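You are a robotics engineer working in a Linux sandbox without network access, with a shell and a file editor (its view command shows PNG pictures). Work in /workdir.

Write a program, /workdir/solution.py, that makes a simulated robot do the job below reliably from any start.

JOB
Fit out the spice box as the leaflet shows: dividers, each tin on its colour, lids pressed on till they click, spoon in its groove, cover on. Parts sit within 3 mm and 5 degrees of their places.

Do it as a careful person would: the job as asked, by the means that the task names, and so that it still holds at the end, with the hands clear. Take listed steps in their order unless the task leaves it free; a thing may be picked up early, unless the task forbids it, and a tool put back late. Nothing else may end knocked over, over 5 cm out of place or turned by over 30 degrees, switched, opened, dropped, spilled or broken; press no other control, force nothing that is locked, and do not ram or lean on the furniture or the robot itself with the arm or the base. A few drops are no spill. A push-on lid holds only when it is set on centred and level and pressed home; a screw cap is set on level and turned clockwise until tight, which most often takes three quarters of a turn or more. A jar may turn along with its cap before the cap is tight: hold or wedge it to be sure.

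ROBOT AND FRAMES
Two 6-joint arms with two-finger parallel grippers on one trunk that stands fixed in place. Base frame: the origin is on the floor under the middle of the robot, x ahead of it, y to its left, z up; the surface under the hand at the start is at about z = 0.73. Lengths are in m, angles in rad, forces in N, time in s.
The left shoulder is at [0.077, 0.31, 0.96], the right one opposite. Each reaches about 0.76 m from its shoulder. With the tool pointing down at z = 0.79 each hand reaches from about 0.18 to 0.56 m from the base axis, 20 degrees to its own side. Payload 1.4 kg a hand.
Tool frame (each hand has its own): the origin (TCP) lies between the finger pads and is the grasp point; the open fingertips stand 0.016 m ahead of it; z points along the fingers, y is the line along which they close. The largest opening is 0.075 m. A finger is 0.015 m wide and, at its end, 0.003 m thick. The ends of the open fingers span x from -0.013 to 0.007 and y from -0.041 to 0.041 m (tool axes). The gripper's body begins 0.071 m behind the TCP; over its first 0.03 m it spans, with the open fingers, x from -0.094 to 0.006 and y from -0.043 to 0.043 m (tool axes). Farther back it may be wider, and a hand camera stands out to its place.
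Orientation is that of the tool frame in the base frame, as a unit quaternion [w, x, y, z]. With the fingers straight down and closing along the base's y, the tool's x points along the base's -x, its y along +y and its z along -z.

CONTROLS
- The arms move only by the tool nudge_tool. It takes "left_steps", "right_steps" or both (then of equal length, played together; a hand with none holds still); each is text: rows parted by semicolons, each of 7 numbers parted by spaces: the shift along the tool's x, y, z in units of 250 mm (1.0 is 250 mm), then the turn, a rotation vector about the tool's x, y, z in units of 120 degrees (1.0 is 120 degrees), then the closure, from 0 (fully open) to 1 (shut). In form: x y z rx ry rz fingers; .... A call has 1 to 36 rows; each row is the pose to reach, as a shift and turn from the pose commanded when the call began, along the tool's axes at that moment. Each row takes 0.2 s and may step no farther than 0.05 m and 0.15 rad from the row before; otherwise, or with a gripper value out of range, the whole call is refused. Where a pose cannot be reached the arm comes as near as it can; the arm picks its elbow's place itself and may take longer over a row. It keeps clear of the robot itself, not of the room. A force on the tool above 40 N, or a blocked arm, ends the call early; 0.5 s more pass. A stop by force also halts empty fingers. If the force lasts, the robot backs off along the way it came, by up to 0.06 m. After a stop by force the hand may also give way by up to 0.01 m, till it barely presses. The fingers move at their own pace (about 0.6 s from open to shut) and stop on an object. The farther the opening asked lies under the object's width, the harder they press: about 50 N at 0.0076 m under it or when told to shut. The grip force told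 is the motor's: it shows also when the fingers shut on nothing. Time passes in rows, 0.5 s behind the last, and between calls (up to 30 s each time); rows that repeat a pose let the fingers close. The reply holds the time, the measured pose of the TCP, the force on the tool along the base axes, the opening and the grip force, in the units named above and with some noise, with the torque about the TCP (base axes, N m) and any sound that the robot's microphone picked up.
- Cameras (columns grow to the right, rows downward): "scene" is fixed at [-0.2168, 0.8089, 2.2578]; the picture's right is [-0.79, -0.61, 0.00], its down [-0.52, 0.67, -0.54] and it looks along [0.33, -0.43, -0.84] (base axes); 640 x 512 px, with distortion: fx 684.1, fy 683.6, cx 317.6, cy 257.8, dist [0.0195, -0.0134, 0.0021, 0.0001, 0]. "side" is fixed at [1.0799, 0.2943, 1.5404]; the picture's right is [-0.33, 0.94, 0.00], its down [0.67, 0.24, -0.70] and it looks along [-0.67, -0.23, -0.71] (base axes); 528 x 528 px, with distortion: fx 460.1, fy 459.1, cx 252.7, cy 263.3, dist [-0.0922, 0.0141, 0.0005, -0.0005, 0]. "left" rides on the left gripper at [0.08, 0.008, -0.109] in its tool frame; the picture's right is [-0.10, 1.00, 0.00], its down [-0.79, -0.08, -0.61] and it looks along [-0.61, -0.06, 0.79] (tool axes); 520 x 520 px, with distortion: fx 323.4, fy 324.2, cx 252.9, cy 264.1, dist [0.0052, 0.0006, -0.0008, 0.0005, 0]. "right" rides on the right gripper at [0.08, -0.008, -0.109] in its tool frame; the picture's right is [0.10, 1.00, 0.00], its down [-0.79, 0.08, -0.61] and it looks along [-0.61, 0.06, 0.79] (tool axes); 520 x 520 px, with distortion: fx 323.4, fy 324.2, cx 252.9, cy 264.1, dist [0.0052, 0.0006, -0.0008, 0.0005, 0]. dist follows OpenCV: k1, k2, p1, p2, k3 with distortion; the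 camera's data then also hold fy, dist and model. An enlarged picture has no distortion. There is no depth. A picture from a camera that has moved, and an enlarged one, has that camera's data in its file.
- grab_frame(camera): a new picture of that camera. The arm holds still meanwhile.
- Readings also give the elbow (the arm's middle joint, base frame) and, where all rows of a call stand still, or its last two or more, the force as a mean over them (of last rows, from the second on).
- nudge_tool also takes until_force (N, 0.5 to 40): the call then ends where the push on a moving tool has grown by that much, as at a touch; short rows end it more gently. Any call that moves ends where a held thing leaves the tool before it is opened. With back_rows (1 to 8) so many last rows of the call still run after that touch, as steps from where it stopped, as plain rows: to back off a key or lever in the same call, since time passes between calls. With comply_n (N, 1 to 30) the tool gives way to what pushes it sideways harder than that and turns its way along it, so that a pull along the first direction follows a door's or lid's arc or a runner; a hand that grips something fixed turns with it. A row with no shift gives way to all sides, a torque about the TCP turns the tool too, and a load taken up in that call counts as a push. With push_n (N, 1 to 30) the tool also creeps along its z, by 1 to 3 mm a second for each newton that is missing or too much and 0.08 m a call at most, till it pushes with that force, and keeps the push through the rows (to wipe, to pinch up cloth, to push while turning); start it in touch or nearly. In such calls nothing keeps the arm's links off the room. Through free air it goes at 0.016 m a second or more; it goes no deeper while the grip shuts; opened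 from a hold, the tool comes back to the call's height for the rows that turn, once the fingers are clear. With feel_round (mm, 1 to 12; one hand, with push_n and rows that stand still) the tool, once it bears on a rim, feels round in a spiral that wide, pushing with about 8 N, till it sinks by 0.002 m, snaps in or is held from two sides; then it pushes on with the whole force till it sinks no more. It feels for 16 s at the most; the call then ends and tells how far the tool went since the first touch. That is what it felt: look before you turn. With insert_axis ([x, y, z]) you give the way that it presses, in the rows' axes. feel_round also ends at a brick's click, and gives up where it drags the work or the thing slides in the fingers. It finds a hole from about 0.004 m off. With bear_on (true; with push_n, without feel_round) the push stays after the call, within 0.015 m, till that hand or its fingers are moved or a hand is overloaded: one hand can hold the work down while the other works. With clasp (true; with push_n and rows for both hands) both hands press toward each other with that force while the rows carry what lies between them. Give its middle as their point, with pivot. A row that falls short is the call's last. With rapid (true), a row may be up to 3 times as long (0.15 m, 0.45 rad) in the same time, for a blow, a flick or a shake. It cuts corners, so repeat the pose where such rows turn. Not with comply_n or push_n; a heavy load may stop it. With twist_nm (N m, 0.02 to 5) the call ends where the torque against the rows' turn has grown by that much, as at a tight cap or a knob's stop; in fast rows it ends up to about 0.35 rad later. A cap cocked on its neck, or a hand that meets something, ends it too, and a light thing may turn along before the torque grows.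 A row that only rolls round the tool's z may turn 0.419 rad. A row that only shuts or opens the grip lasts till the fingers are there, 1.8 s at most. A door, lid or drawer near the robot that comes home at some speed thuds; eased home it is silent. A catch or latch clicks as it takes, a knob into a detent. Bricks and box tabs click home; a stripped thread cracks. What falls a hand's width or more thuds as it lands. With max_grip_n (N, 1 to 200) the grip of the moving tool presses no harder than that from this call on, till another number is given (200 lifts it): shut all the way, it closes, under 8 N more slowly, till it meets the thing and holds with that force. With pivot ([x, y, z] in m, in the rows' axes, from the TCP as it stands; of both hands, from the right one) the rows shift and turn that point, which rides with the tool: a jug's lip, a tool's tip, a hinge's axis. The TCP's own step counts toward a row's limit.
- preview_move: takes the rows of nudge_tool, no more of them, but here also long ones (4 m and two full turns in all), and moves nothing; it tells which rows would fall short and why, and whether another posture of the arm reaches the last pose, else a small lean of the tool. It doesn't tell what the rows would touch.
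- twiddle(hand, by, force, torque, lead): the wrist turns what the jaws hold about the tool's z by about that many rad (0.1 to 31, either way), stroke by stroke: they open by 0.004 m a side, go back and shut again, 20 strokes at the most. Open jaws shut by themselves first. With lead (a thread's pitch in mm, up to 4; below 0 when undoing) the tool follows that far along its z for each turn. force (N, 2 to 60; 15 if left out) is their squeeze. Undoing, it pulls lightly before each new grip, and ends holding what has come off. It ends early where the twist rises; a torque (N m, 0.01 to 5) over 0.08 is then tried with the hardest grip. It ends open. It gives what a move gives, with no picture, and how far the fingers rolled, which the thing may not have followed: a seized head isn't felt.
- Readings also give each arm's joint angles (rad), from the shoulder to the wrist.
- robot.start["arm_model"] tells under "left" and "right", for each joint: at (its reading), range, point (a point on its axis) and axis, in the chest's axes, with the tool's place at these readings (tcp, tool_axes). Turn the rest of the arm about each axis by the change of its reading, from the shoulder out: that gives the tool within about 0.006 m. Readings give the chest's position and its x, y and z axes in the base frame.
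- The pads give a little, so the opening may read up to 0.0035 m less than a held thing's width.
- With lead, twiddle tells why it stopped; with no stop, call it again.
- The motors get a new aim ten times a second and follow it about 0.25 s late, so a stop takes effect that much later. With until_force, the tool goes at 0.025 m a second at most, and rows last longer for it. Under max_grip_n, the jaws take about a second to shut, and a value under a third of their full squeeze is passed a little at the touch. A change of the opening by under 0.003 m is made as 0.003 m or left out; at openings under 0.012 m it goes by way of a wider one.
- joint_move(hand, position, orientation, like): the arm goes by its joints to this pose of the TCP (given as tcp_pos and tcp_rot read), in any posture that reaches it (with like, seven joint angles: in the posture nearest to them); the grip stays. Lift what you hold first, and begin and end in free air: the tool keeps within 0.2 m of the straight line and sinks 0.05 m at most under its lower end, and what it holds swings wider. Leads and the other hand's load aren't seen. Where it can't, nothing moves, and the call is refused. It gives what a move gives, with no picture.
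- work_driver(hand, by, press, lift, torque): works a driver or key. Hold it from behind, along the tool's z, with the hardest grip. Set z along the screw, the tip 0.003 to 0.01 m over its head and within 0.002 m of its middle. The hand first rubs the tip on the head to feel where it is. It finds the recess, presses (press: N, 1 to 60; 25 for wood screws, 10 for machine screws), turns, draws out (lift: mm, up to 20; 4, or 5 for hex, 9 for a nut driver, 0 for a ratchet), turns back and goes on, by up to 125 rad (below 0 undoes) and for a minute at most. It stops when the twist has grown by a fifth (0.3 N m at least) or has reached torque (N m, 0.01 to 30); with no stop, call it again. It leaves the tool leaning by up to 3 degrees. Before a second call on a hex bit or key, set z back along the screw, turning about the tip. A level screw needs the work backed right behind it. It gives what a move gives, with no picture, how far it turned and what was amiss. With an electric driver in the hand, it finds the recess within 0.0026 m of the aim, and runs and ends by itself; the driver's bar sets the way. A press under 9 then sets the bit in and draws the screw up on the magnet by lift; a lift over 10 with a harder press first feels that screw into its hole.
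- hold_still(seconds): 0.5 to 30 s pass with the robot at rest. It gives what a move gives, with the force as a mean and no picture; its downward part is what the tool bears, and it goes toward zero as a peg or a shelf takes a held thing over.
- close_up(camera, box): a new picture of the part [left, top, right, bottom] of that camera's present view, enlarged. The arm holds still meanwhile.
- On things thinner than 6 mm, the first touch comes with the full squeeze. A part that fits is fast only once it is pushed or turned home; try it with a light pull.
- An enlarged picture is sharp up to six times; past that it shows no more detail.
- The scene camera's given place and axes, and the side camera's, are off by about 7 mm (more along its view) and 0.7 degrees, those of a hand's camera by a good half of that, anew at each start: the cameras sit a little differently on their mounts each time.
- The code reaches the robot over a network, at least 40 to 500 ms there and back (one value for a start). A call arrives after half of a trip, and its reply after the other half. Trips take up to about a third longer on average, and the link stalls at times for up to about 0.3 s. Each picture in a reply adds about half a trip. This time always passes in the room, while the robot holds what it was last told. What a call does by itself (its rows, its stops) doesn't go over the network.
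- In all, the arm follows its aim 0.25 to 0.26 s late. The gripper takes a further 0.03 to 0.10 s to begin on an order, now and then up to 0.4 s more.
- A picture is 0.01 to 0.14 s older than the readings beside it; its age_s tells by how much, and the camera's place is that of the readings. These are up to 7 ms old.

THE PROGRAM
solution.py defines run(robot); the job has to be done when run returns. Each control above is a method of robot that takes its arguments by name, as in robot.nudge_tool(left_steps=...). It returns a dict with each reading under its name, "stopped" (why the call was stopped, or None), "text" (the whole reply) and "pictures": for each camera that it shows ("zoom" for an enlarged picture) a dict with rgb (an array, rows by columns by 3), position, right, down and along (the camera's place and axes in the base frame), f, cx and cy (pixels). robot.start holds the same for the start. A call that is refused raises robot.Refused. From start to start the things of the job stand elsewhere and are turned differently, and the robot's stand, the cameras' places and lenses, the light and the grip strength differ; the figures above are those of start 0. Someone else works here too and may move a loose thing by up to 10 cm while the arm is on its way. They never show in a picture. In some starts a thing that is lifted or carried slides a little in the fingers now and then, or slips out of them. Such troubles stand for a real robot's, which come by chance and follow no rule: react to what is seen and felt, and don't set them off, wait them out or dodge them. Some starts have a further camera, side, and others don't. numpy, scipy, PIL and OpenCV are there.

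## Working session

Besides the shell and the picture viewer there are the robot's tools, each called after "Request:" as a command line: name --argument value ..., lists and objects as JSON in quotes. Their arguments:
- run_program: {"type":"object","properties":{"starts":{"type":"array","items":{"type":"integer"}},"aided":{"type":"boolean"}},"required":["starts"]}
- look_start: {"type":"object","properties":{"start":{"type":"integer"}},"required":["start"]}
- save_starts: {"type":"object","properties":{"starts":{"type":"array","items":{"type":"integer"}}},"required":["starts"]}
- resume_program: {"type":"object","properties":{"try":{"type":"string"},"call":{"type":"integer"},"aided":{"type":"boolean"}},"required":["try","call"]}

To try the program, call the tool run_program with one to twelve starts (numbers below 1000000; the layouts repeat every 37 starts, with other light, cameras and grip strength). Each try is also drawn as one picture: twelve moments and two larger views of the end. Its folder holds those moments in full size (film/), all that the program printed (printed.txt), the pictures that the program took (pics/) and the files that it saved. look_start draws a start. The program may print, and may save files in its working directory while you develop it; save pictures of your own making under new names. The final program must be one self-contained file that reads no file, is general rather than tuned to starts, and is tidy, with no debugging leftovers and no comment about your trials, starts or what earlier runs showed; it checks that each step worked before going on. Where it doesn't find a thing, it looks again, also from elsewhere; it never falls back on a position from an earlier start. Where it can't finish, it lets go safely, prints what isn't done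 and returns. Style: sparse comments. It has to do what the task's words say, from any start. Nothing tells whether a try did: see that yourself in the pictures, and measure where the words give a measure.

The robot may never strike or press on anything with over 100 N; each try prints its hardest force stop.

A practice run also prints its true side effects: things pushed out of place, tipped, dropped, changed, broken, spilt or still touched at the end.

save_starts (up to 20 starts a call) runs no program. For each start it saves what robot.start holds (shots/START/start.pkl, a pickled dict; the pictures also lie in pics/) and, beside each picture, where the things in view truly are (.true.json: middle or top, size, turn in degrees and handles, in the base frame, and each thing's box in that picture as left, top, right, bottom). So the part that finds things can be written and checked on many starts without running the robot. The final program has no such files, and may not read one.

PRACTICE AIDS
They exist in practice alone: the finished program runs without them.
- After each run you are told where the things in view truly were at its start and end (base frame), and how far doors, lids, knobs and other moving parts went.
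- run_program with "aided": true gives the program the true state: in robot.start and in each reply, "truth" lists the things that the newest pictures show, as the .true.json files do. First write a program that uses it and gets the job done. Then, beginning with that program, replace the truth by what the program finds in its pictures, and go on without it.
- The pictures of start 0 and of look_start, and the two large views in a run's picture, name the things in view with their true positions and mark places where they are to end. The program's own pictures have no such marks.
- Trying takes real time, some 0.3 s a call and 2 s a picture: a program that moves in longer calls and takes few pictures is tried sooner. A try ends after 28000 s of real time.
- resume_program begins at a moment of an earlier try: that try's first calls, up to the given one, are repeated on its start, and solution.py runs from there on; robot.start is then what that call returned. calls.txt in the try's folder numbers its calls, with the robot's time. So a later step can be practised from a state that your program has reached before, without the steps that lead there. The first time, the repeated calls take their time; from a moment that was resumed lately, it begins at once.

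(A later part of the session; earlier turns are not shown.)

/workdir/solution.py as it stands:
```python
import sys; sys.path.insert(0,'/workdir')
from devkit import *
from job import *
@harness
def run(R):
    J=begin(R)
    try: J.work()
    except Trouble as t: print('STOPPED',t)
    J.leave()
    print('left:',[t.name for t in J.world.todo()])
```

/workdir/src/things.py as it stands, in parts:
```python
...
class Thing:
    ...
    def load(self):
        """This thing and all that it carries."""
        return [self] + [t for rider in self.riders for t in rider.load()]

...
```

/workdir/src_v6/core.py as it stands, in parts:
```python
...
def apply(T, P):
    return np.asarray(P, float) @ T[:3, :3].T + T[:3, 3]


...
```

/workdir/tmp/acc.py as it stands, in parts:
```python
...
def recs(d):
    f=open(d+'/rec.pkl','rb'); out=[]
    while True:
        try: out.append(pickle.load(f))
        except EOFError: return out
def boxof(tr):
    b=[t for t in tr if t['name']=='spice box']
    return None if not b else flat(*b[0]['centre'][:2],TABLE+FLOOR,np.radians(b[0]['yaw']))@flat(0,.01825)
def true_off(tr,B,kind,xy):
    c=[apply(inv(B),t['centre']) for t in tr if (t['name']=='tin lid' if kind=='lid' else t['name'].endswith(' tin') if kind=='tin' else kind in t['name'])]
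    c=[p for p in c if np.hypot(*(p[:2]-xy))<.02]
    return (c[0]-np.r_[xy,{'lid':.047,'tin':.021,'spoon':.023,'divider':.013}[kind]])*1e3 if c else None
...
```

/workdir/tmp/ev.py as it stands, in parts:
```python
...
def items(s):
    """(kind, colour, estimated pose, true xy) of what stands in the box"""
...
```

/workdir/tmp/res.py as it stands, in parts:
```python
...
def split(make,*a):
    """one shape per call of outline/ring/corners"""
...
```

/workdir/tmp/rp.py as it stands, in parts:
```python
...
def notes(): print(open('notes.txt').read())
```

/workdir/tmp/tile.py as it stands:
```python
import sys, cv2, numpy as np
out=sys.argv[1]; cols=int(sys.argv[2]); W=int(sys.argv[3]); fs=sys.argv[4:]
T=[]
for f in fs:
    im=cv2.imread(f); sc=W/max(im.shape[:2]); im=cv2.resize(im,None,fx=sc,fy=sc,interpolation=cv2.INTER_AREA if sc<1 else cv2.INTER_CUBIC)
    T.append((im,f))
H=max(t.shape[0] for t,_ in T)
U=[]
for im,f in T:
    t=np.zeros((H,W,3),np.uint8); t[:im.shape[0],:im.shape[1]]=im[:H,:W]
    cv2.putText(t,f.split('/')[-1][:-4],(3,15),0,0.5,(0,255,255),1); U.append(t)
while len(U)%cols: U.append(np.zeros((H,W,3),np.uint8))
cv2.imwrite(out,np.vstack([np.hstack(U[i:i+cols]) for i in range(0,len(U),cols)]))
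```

```bash
cd /workdir && cat > tmp/fin.py <<'EOF'
from tmp.acc import *
for pat in sys.argv[1:]:
  for d in sorted(glob.glob(f'/workdir/runs/{pat}*')):
    L=pickle.load(open(d+'/log.pkl','rb')); last={}
    for l in L:
        for t in l[2].get('truth',[]) or []:
            if t['name'] not in('tin lid','short divider'): last[t['name']]=t
    B=boxof(last.values()); out=[]
    for n,c in NAMES.items():
        p=apply(inv(B),last[n+' tin']['centre'])[:2]-SPOTS[c]; out.append('%.1f'%(np.hypot(*p)*1e3))
    sp=last['steel spice spoon']; p=apply(inv(B),sp['centre'])[:2]-[0,-.079]
    print(d[-8:],*out,'spoon',p*1e3,sp['yaw']-last['spice box']['yaw'])
EOF
./py tmp/fin.py 047 048
```

```text
_start42 0.8 0.0 0.8 0.4 1.0 1.8 spoon [-0.6 -0.6] -1.0
_start44 1.5 0.3 0.7 1.2 0.3 0.7 spoon [-1.   0.7] 0.0
_start46 1.1 1.0 0.8 0.7 1.4 0.6 spoon [-1.7 -1.4] 0.0
_start47 2.0 2.1 1.6 0.8 0.8 0.8 spoon [0.  1.8] 0.0
_start50 0.2 0.8 0.2 1.6 1.4 1.6 spoon [-2.8  1.2] 0.0
_start52 1.4 0.6 1.8 0.9 0.7 1.0 spoon [0.8 0.5] 0.0
_start54 0.8 0.0 1.6 1.4 1.3 0.4 spoon [-0.6 -0.6] 0.0
_start60 0.9 0.4 1.5 0.6 1.4 0.7 spoon [-0.8 -1.3] 0.0
_start76 2.4 1.0 1.3 2.0 1.0 2.3 spoon [-1.   0.8] 0.0
_start59 0.3 2.1 2.0 1.3 0.3 2.1 spoon [ 0.  -0.2] 0.0
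_start61 1.4 1.0 0.8 2.6 1.5 1.6 spoon [-0.3  0.5] 0.0
_start63 0.6 1.3 2.5 0.9 1.0 1.3 spoon [ 0.3 -0.1] 0.0
_start66 2.1 1.4 1.4 1.5 0.3 0.6 spoon [-0.7 -0.5] 0.0
_start67 0.8 0.2 1.0 1.3 0.2 1.2 spoon [-1.   0.8] 0.0
_start68 0.7 0.5 0.6 4.6 0.8 1.1 spoon [-1.1  0.7] -1.0
_start70 1.2 1.2 1.4 1.4 1.2 0.9 spoon [ 0.1 -0.3] 0.0
_start72 2.0 0.8 1.8 1.6 1.8 2.0 spoon [-0.4  0.9] 0.0
_start73 1.2 2.2 0.9 1.1 0.8 1.1 spoon [1.  0.7] 1.0
```

```bash
cd /workdir && ./py tmp/acc.py 047 | grep -E "^s sp" | cut -c1-130; ./py tmp/acc.py 048 | grep -E "^s sp" | cut -c1-130; ./py - <<'EOF'
from tmp.acc import *
L=pickle.load(open('/workdir/runs/048_start68/log.pkl','rb')); last=None
for i,l in enumerate(L):
    tr=l[2].get('truth') or []; B=boxof(tr); t=[t for t in tr if t['name']=='fennel tin']
    if i>560 and B is not None and t:
        p=(apply(inv(B),t[0]['centre'])[:2]-SPOTS['blue'])*1e3
        if last is None or np.hypot(*(p-last))>.9: print(i,p,t[0]['centre'],B[:2,3]); last=p
EOF
```

```text
s spoon    c 777 l obs   1.2  -0.6  2.2 true  -0.6  -0.6  1.0 | rests   1.2  -0.6  1.4 true  -0.6  -0.6  0.0 | err   1.8   0.0 0.8
s spoon    c 715 l obs  -1.1   1.3  1.7 true  -1.0   0.7  1.0 | rests  -0.8   1.5  0.2 true  -1.0   0.7  0.0 | err   0.2   0.7 0.8
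s spoon    c 704 l obs  -0.3  -1.2  0.9 true  -1.7  -1.4  1.0 | rests  -0.3  -1.2  0.0 true  -1.7  -1.4  0.0 | err   1.4   0.3 0.8
s spoon    c 658 l obs  -0.0   1.2  5.6 true   0.0   1.8  5.0 | rests   0.0   1.1  0.5 true   0.0   1.8  0.0 | err   0.0  -0.6 0.9
s spoon    c 986 l obs  -1.1   1.1  1.4 true  -2.8   1.2  0.0 | rests  -0.1   1.0  4.0 true  -2.8   1.2  0.0 | err   2.7  -0.2 0.8
s spoon    c 791 l obs   1.3   0.4  1.0 true   0.8   0.5  1.0 | rests   1.2   0.3  0.0 true   0.8   0.5  0.0 | err   0.4  -0.3 0.7
s spoon    c 745 l obs  -0.1  -0.8  1.3 true  -0.6  -0.6  1.0 | rests  -0.1  -0.7  0.5 true  -0.6  -0.6  0.0 | err   0.5  -0.1 0.9
s spoon    c 953 r obs  -0.1  -1.0  1.8 true  -0.8  -1.3  1.0 | rests  -1.0  -1.0  1.0 true  -0.8  -1.3  0.0 | err  -0.2   0.3 0.8
s spoon    c 749 l obs   0.3   0.4  2.6 true  -1.0   0.8  1.0 | rests   0.3   0.7  1.2 true  -1.0   0.8  0.0 | err   1.3  -0.1 0.7
s spoon    c 646 l obs   0.2  -0.4  0.9 true   0.0  -0.2  1.0 | rests   0.2  -0.3  0.3 true   0.0  -0.2  0.0 | err   0.2  -0.1 0.7
s spoon    c 614 l obs   0.5   0.3  2.3 true  -0.3   0.5  2.0 | rests   0.7   0.2  0.4 true  -0.3   0.5  0.0 | err   1.0  -0.3 0.8
s spoon    c 679 l obs  -0.2   0.4  1.3 true   0.3  -0.1  1.0 | rests  -0.1   0.2  0.4 true   0.3  -0.1  0.0 | err  -0.4   0.4 0.9
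s spoon    c 799 l obs  -0.6   0.0  3.1 true  -1.7  -0.5  1.0 | rests  -0.0   0.3  2.0 true  -0.7  -0.5  0.0 | err   0.7   0.8 0.8
s spoon    c 723 l obs  -0.9   0.2  3.4 true  -1.0   0.8  2.0 | rests  -1.0   0.4  0.9 true  -1.0   0.8  0.0 | err   0.0  -0.3 0.6
s spoon    c 637 l obs   0.7   0.1  1.8 true  -0.2  -0.3  1.0 | rests  -0.0   0.2  0.7 true  -0.2  -0.3  0.0 | err   0.2   0.6 0.8
s spoon    c 626 l obs   0.0  -0.4  2.1 true   0.1  -0.3  1.0 | rests  -0.3  -0.5  0.7 true   0.1  -0.3 -0.0 | err  -0.3  -0.3 0.7
s spoon    c 606 l obs   0.1  -0.2  3.6 true  -0.6  -0.1  3.0 | rests   0.6  -0.3  0.6 true  -0.6  -0.1  0.0 | err   1.1  -0.3 0.8
s spoon    c 729 l obs   0.4   0.3  0.9 true   1.0   0.7  0.0 | rests   0.4   0.4  0.7 true   1.0   0.7  0.0 | err  -0.5  -0.4 0.9
561 [-0.6 -0.4] [0.359, 0.211, 0.761] [0.4 0.2]
721 [-1.5  0.7] [0.36, 0.211, 0.761] [0.4 0.2]
824 [-4.5  0.8] [0.363, 0.211, 0.761] [0.4 0.2]
```

```bash
cd /workdir && for s in 047_start50 047_start42 047_start46 047_start76 048_start61 048_start72; do awk '/^spoon .* final/{f=1} /^cover/{f=0} f' runs/$s/notes.txt | grep -A1 rests | tail -2 | cut -c1-70 | tr '\n' ' '; echo; done; ./py tmp/tile.py tmp/o.png 1 1040 runs/047_start50/d0986.png runs/047_start42/d0777.png
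```

```text
  rests -0.7 -1.3 0.6 0.5 0.2 -0.0 | 0.89/168 | 0.71/488 -0.0 -0.2 0.0    self/others 0.77/145:0.6,1.0 0.77/72:0.4,-0.2 0.71/122:0.9,1.2 0.78 
  rests 1.2 -0.6 1.4 0.1 0.6 -0.7 | 0.88/222 | 0.60/344 0.1 0.1 0.0 0.    self/others 0.83/208:-0.2,-0.3 0.70/89:0.2,-0.2 0.85/163:0.1,-0.1 0 
  rests 0.2 1.2 -0.4 0.5 0.7 -0.0 | 0.76/147 | 0.63/389 -0.0 -0.0 -0.0    self/others 0.70/136:-0.5,0.7 0.55/103:-0.4,0.5 0.73/85:0.8,0.1 0.6 
  rests -1.2 0.1 -0.6 0.2 0.2 0.2 | 0.95/181 | 0.62/386 0.0 0.1 0.0 0.    self/others 0.86/163:-0.3,-1.2 0.88/122:-1.9,-0.3 0.88/101:0.9,-0.4 
  rests 0.7 0.2 0.4 -0.8 0.0 -0.1 | 0.87/208 | 0.66/405 0.2 -0.1 0.1 -    self/others 0.81/194:0.6,0.3 0.94/176:1.1,0.1 0.88/138:0.8,0.9 0.36 
  rests 0.6 -0.3 0.6 -0.8 0.1 -0.2 | 0.85/206 | 0.70/422 0.1 0.2 -0.0     self/others 0.75/180:0.7,-0.0 0.88/162:-1.2,-0.2 0.87/151:0.0,-0.8  
```

View /workdir/tmp/o.png

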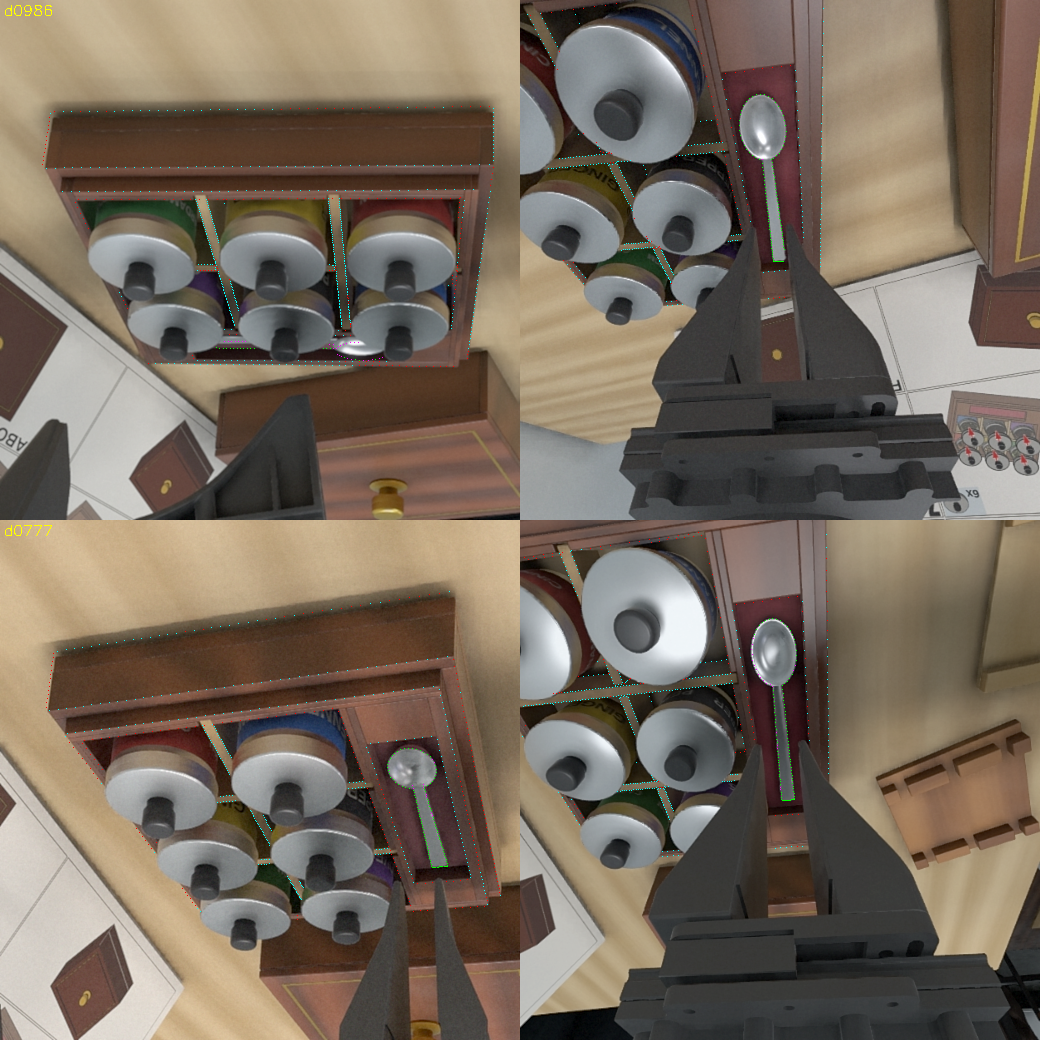

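```bash
cd /workdir && cat > tmp/sp4.py <<'EOF'
from tmp.acc import *
for pat in sys.argv[1:]:
  for d in sorted(glob.glob(f'/workdir/runs/{pat}*')):
    L=pickle.load(open(d+'/log.pkl','rb')); N=open(d+'/notes.txt').read().split('\n')
    for r in recs(d):
        if r[0]=='rests' and r[2]=='spoon':
            c=r[1]; i=[k for k,l in enumerate(N) if l.startswith('  rests') and l.endswith('c %d'%c)][0]
            ts=[]
            for l in L[c-2:]:
                tr=l[2].get('truth') or []; B=boxof(tr)
                t=None if B is None else true_off(tr,B,'spoon',r[4][:2,3])
                if t is not None: ts.append(t)
            print(d[-8:],c,N[i][:30],N[i+1].split()[1],'true',ts[0],ts[-1])
EOF
./py tmp/sp4.py 047 048
```

```text
_start42 777   rests 1.2 -0.6 1.4 0.1 0.6 - 0.83/208:-0.2,-0.3 true [-0.6 -0.6  0. ] [-0.6 -0.6  0. ]
_start44 715   rests -0.8 1.5 0.2 0.7 0.2 0 0.86/204:-0.7,1.5 true [-1.   0.7  0. ] [-1.   0.7  0. ]
_start46 704   rests -0.3 -1.2 0.0 -0.0 -0. 0.78/186:-0.3,-1.3 true [-1.7 -1.4  0. ] [-1.7 -1.4  0. ]
_start47 658   rests 0.0 1.1 0.5 -0.8 0.1 - 0.83/196:0.1,1.3 true [0.  1.8 0. ] [0.  1.8 0. ]
_start50 986   rests -0.1 1.0 4.0 -0.2 0.1  0.67/100:-1.5,1.2 true [-2.8  1.2  0. ] [-2.8  1.2  0. ]
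_start52 791   rests 1.2 0.3 0.0 0.3 -0.2 - 0.79/189:1.3,0.3 true [0.8 0.5 0. ] [0.8 0.5 0. ]
_start54 745   rests -0.1 -0.7 0.5 -0.5 0.7 0.74/130:-0.7,-0.7 true [-0.6 -0.6  0. ] [-0.6 -0.6  0. ]
_start60 953   rests -1.0 -1.0 1.0 -0.0 0.5 0.59/143:-1.4,-1.2 true [-0.8 -1.3  0. ] [-0.8 -1.3  0. ]
_start76 749   rests 0.3 0.7 1.2 -0.4 0.5 - 0.60/150:-0.5,0.9 true [-1.   0.8  0. ] [-1.   0.8  0. ]
_start59 646   rests 0.2 -0.3 0.3 -0.2 0.5  0.79/200:0.2,-0.2 true [ 0.  -0.2  0. ] [ 0.  -0.2  0. ]
_start61 614   rests 0.7 0.2 0.4 -0.8 0.0 - 0.81/194:0.6,0.3 true [-0.3  0.5  0. ] [-0.3  0.5  0. ]
_start63 679   rests -0.1 0.2 0.4 -0.6 -0.2 0.84/201:-0.1,0.3 true [ 0.3 -0.1  0. ] [ 0.3 -0.1  0. ]
_start66 799   rests -0.0 0.3 2.0 -0.3 1.7  0.51/121:0.4,0.4 true [-0.7 -0.5  0. ] [-0.7 -0.5  0. ]
_start67 723   rests -1.0 0.4 0.9 0.8 0.6 - 0.62/155:-2.0,0.3 true [-1.   0.8  0. ] [-1.   0.8  0. ]
_start68 637   rests -0.0 0.2 0.7 -0.2 0.7  0.74/101:-0.8,0.3 true [-0.2 -0.3  0. ] [-1.1  0.7  0. ]
_start70 626   rests -0.3 -0.5 0.7 -1.4 0.6 0.60/143:0.0,-0.7 true [ 0.1 -0.3 -0. ] [ 0.1 -0.3 -0. ]
_start72 606   rests 0.6 -0.3 0.6 -0.8 0.1  0.75/180:0.7,-0.0 true [-0.6 -0.1  0. ] [-0.4  0.9  0. ]
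_start73 729   rests 0.4 0.4 0.7 0.8 0.1 0. 0.75/177:0.7,0.4 true [1.  0.7 0. ] [1.  0.7 0. ]
```

```bash
cd /workdir && ./py build.py && grep -nE "tried|peek|\.sure|devkit|said|debug|snap\(|StopIter|record|pickle" final.py; python -m pyflakes final.py 2>&1 | head; tail -50 final.py; cat dry.py | head -40
```

```text
2553 lines; longest 134
899:            tried = np.repeat(hearts, 50, 0) + self.rng.normal(size=spread.shape) * 0.005 * spread
901:            scores = self.scores(tried, turned).reshape(-1, 50)
903:            hearts, R, scores = tried[best], turned[best], scores.max(1)
1135:        def tried(score, T):
1147:        found = [tried(*guess) for guess in self.guesses(thing, views, centre)]
1150:            sure, score, T = max((sure, score, T), tried(score, thing.turned_round(T)), key=lambda f: f[0])
python3.13: No module named pyflakes
        for _ in range(4) if not trip.inside or not arm.holding else ():
            try:
                arm.slide(UP * np.clip(TABLE + 0.13 - arm.pose()[2, 3], 0.002, 0.1), 0.005)
                return arm.sync()
            except Trouble:
                continue

    def leave(self):
        """Set down whatever is still held, and take both hands clear."""
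        if self.holding():
            with contextlib.suppress(Trouble):
                self.shed(self.trip)
        for arm in self.arms:
            with contextlib.suppress(Trouble):
                self.park(arm)

    def work(self):
        world = self.world
        try:
            self.draw_box()
        except Trouble as trouble:
            self.recover(trouble)
        while world.todo():
            thing = world.todo()[0]
            if self.holding():
                thing = self.trip.thing
            if thing.kind == "lid" and thing.tin is None:
                self.pair_lids()
            thing.tries += 1
            if thing.tries > 24:
                raise Trouble(f"the {thing.name} could not be put in its place")
            try:
                self.step(thing)
            except Trouble as trouble:
                self.recover(trouble)
                if thing.kind == "lid" and self.trip is None:
                    world.parts[9:15] = sorted(world.parts[9:15], key=lambda lid: lid is thing)


def run(robot):
    job = Job(robot)
    try:
        job.survey()
        job.work()
    except Exception as trouble:
        print(f"Stopped: {trouble}.")
    finally:
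        job.leave()
    left = [thing.name for thing in job.world.todo()]
    print("Not done: " + ", ".join(left) + "." if left else "The spice box is fitted out and covered.")
"""dry run of solution.py on a recorded survey, with a perfect arm and perfect fits: finds plain bugs"""
import sys; sys.path.insert(0,'/workdir')
from off import *; import devkit, job, fit, things, runpy, os, time
def make(run):
    A,V,T,B,G=loadcal(run); log=pickle.load(open(run+'/log.pkl','rb')); s=Stub(); s.start=log[0][2]; J=Job(s); W=J.world
    for a in J.arms: a.errors,a.mount=A[a.name].errors,A[a.name].mount
    vs=[v for v in V if v.n==0 or v.opening<.01]+[v for v in V if v.n and v.opening>.07][::2]
    W.box.put(B); W.find_room(vs); P=Plan(vs); J.clutter=np.array([[0.,0.]])
    for t in [W.cover,W.rack,*sorted(W.tins,key=lambda t:'black' in t.name),*W.lids,W.spoon]: W.locate(t,P)
    J.start0=s.start; J.link.robot=None; return J
def dry(J):
    P=loadpic('/workdir/runs/012_start0/pics/018_left.png')
    class Fake:
        Refused=KeyboardInterrupt; start=dict(J.link.last); last=dict(J.link.last,stopped=None,text=''); width=0
        def put(s,h,T):
            q=np.zeros(7); q[JOINTS]=[a for a in J.arms if a.name==h][0].chain.joints(T)
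            s.last=dict(s.last,**{h+'_tcp_pos':list(T[:3,3]),h+'_tcp_rot':to_quat(T[:3,:3]),h+'_joint angles':list(q)})
        def nudge_tool(s,**k):
            for h in('left','right'):
                if h+'_steps' in k:
                    r=np.array(k[h+'_steps'].split(';')[-1].split(),float); s.put(h,frame(s.last[h+'_tcp_pos'],from_quat(s.last[h+'_tcp_rot']))@twist(r[:6]*ROW))
                    s.last[h+'_opening']=max(.075*(1-r[6]),Fake.width); s.last["heard"]="snap"
            return s.last
        def hold_still(s,**k): return s.last
        def preview_move(s,**k): return {'text':'every row is in reach'}
        def joint_move(s,hand,position,orientation,like): s.put(hand,frame(position,from_quat(orientation))); return s.last
        def grab_frame(s,camera,**k):
            T=frame(s.last[camera+'_tcp_pos'],from_quat(s.last[camera+'_tcp_rot']))@MOUNT[camera]
            p=dict(P,position=T[:3,3],right=T[:3,0],down=T[:3,1],along=T[:3,2]); return {'pictures':{camera:p,'zoom':p}}
        close_up=grab_frame
    pick=Job.pick
    def p2(s,trip): Fake.width=trip.grasp.width-.001; return pick(s,trip)
    def fake(s,views,shape,guess,sigma,*a,**k): assert len(sigma)==6; s.T,s.support,s.count,s.spread,s.info=guess,1.,100,np.full(6,1e-4),np.eye(6)*1e8
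    def beg(R): J.link.robot=R; devkit.refresh(J); J.clutter=np.array([[0.,0.]]); Job.after=lambda *a:None; return J
    init=Fit.__init__; Job.pick=p2; Fit.__init__=fake; devkit.checkpoint=lambda *a:None; devkit.begin=beg
    job.snap=lambda *a:None; os.chdir('/workdir/tmp'); open('notes.txt','w'); t0=time.time(); runpy.run_path('/workdir/solution.py')['run'](Fake())
    print(' '.join(l.split()[0][:3]+':'+(lambda w:w[0][0].upper()+w[1][0]+w[5])(l[max(l.find(' left '),l.find(' right ')):].split()) for l in open('notes.txt') if ' cost ' in l),'%.0fs'%(time.time()-t0))
    Job.pick=pick; Fit.__init__=init
if __name__=='__main__':
    for n in sys.argv[1:] or ['0']:
```

```bash
cd /workdir && cp final.py solution.py && cp final.py tmp/final_v1.py && df -h /workdir | tail -1
```

```text
/dev/vda        252G   22G   60G  28% /
```

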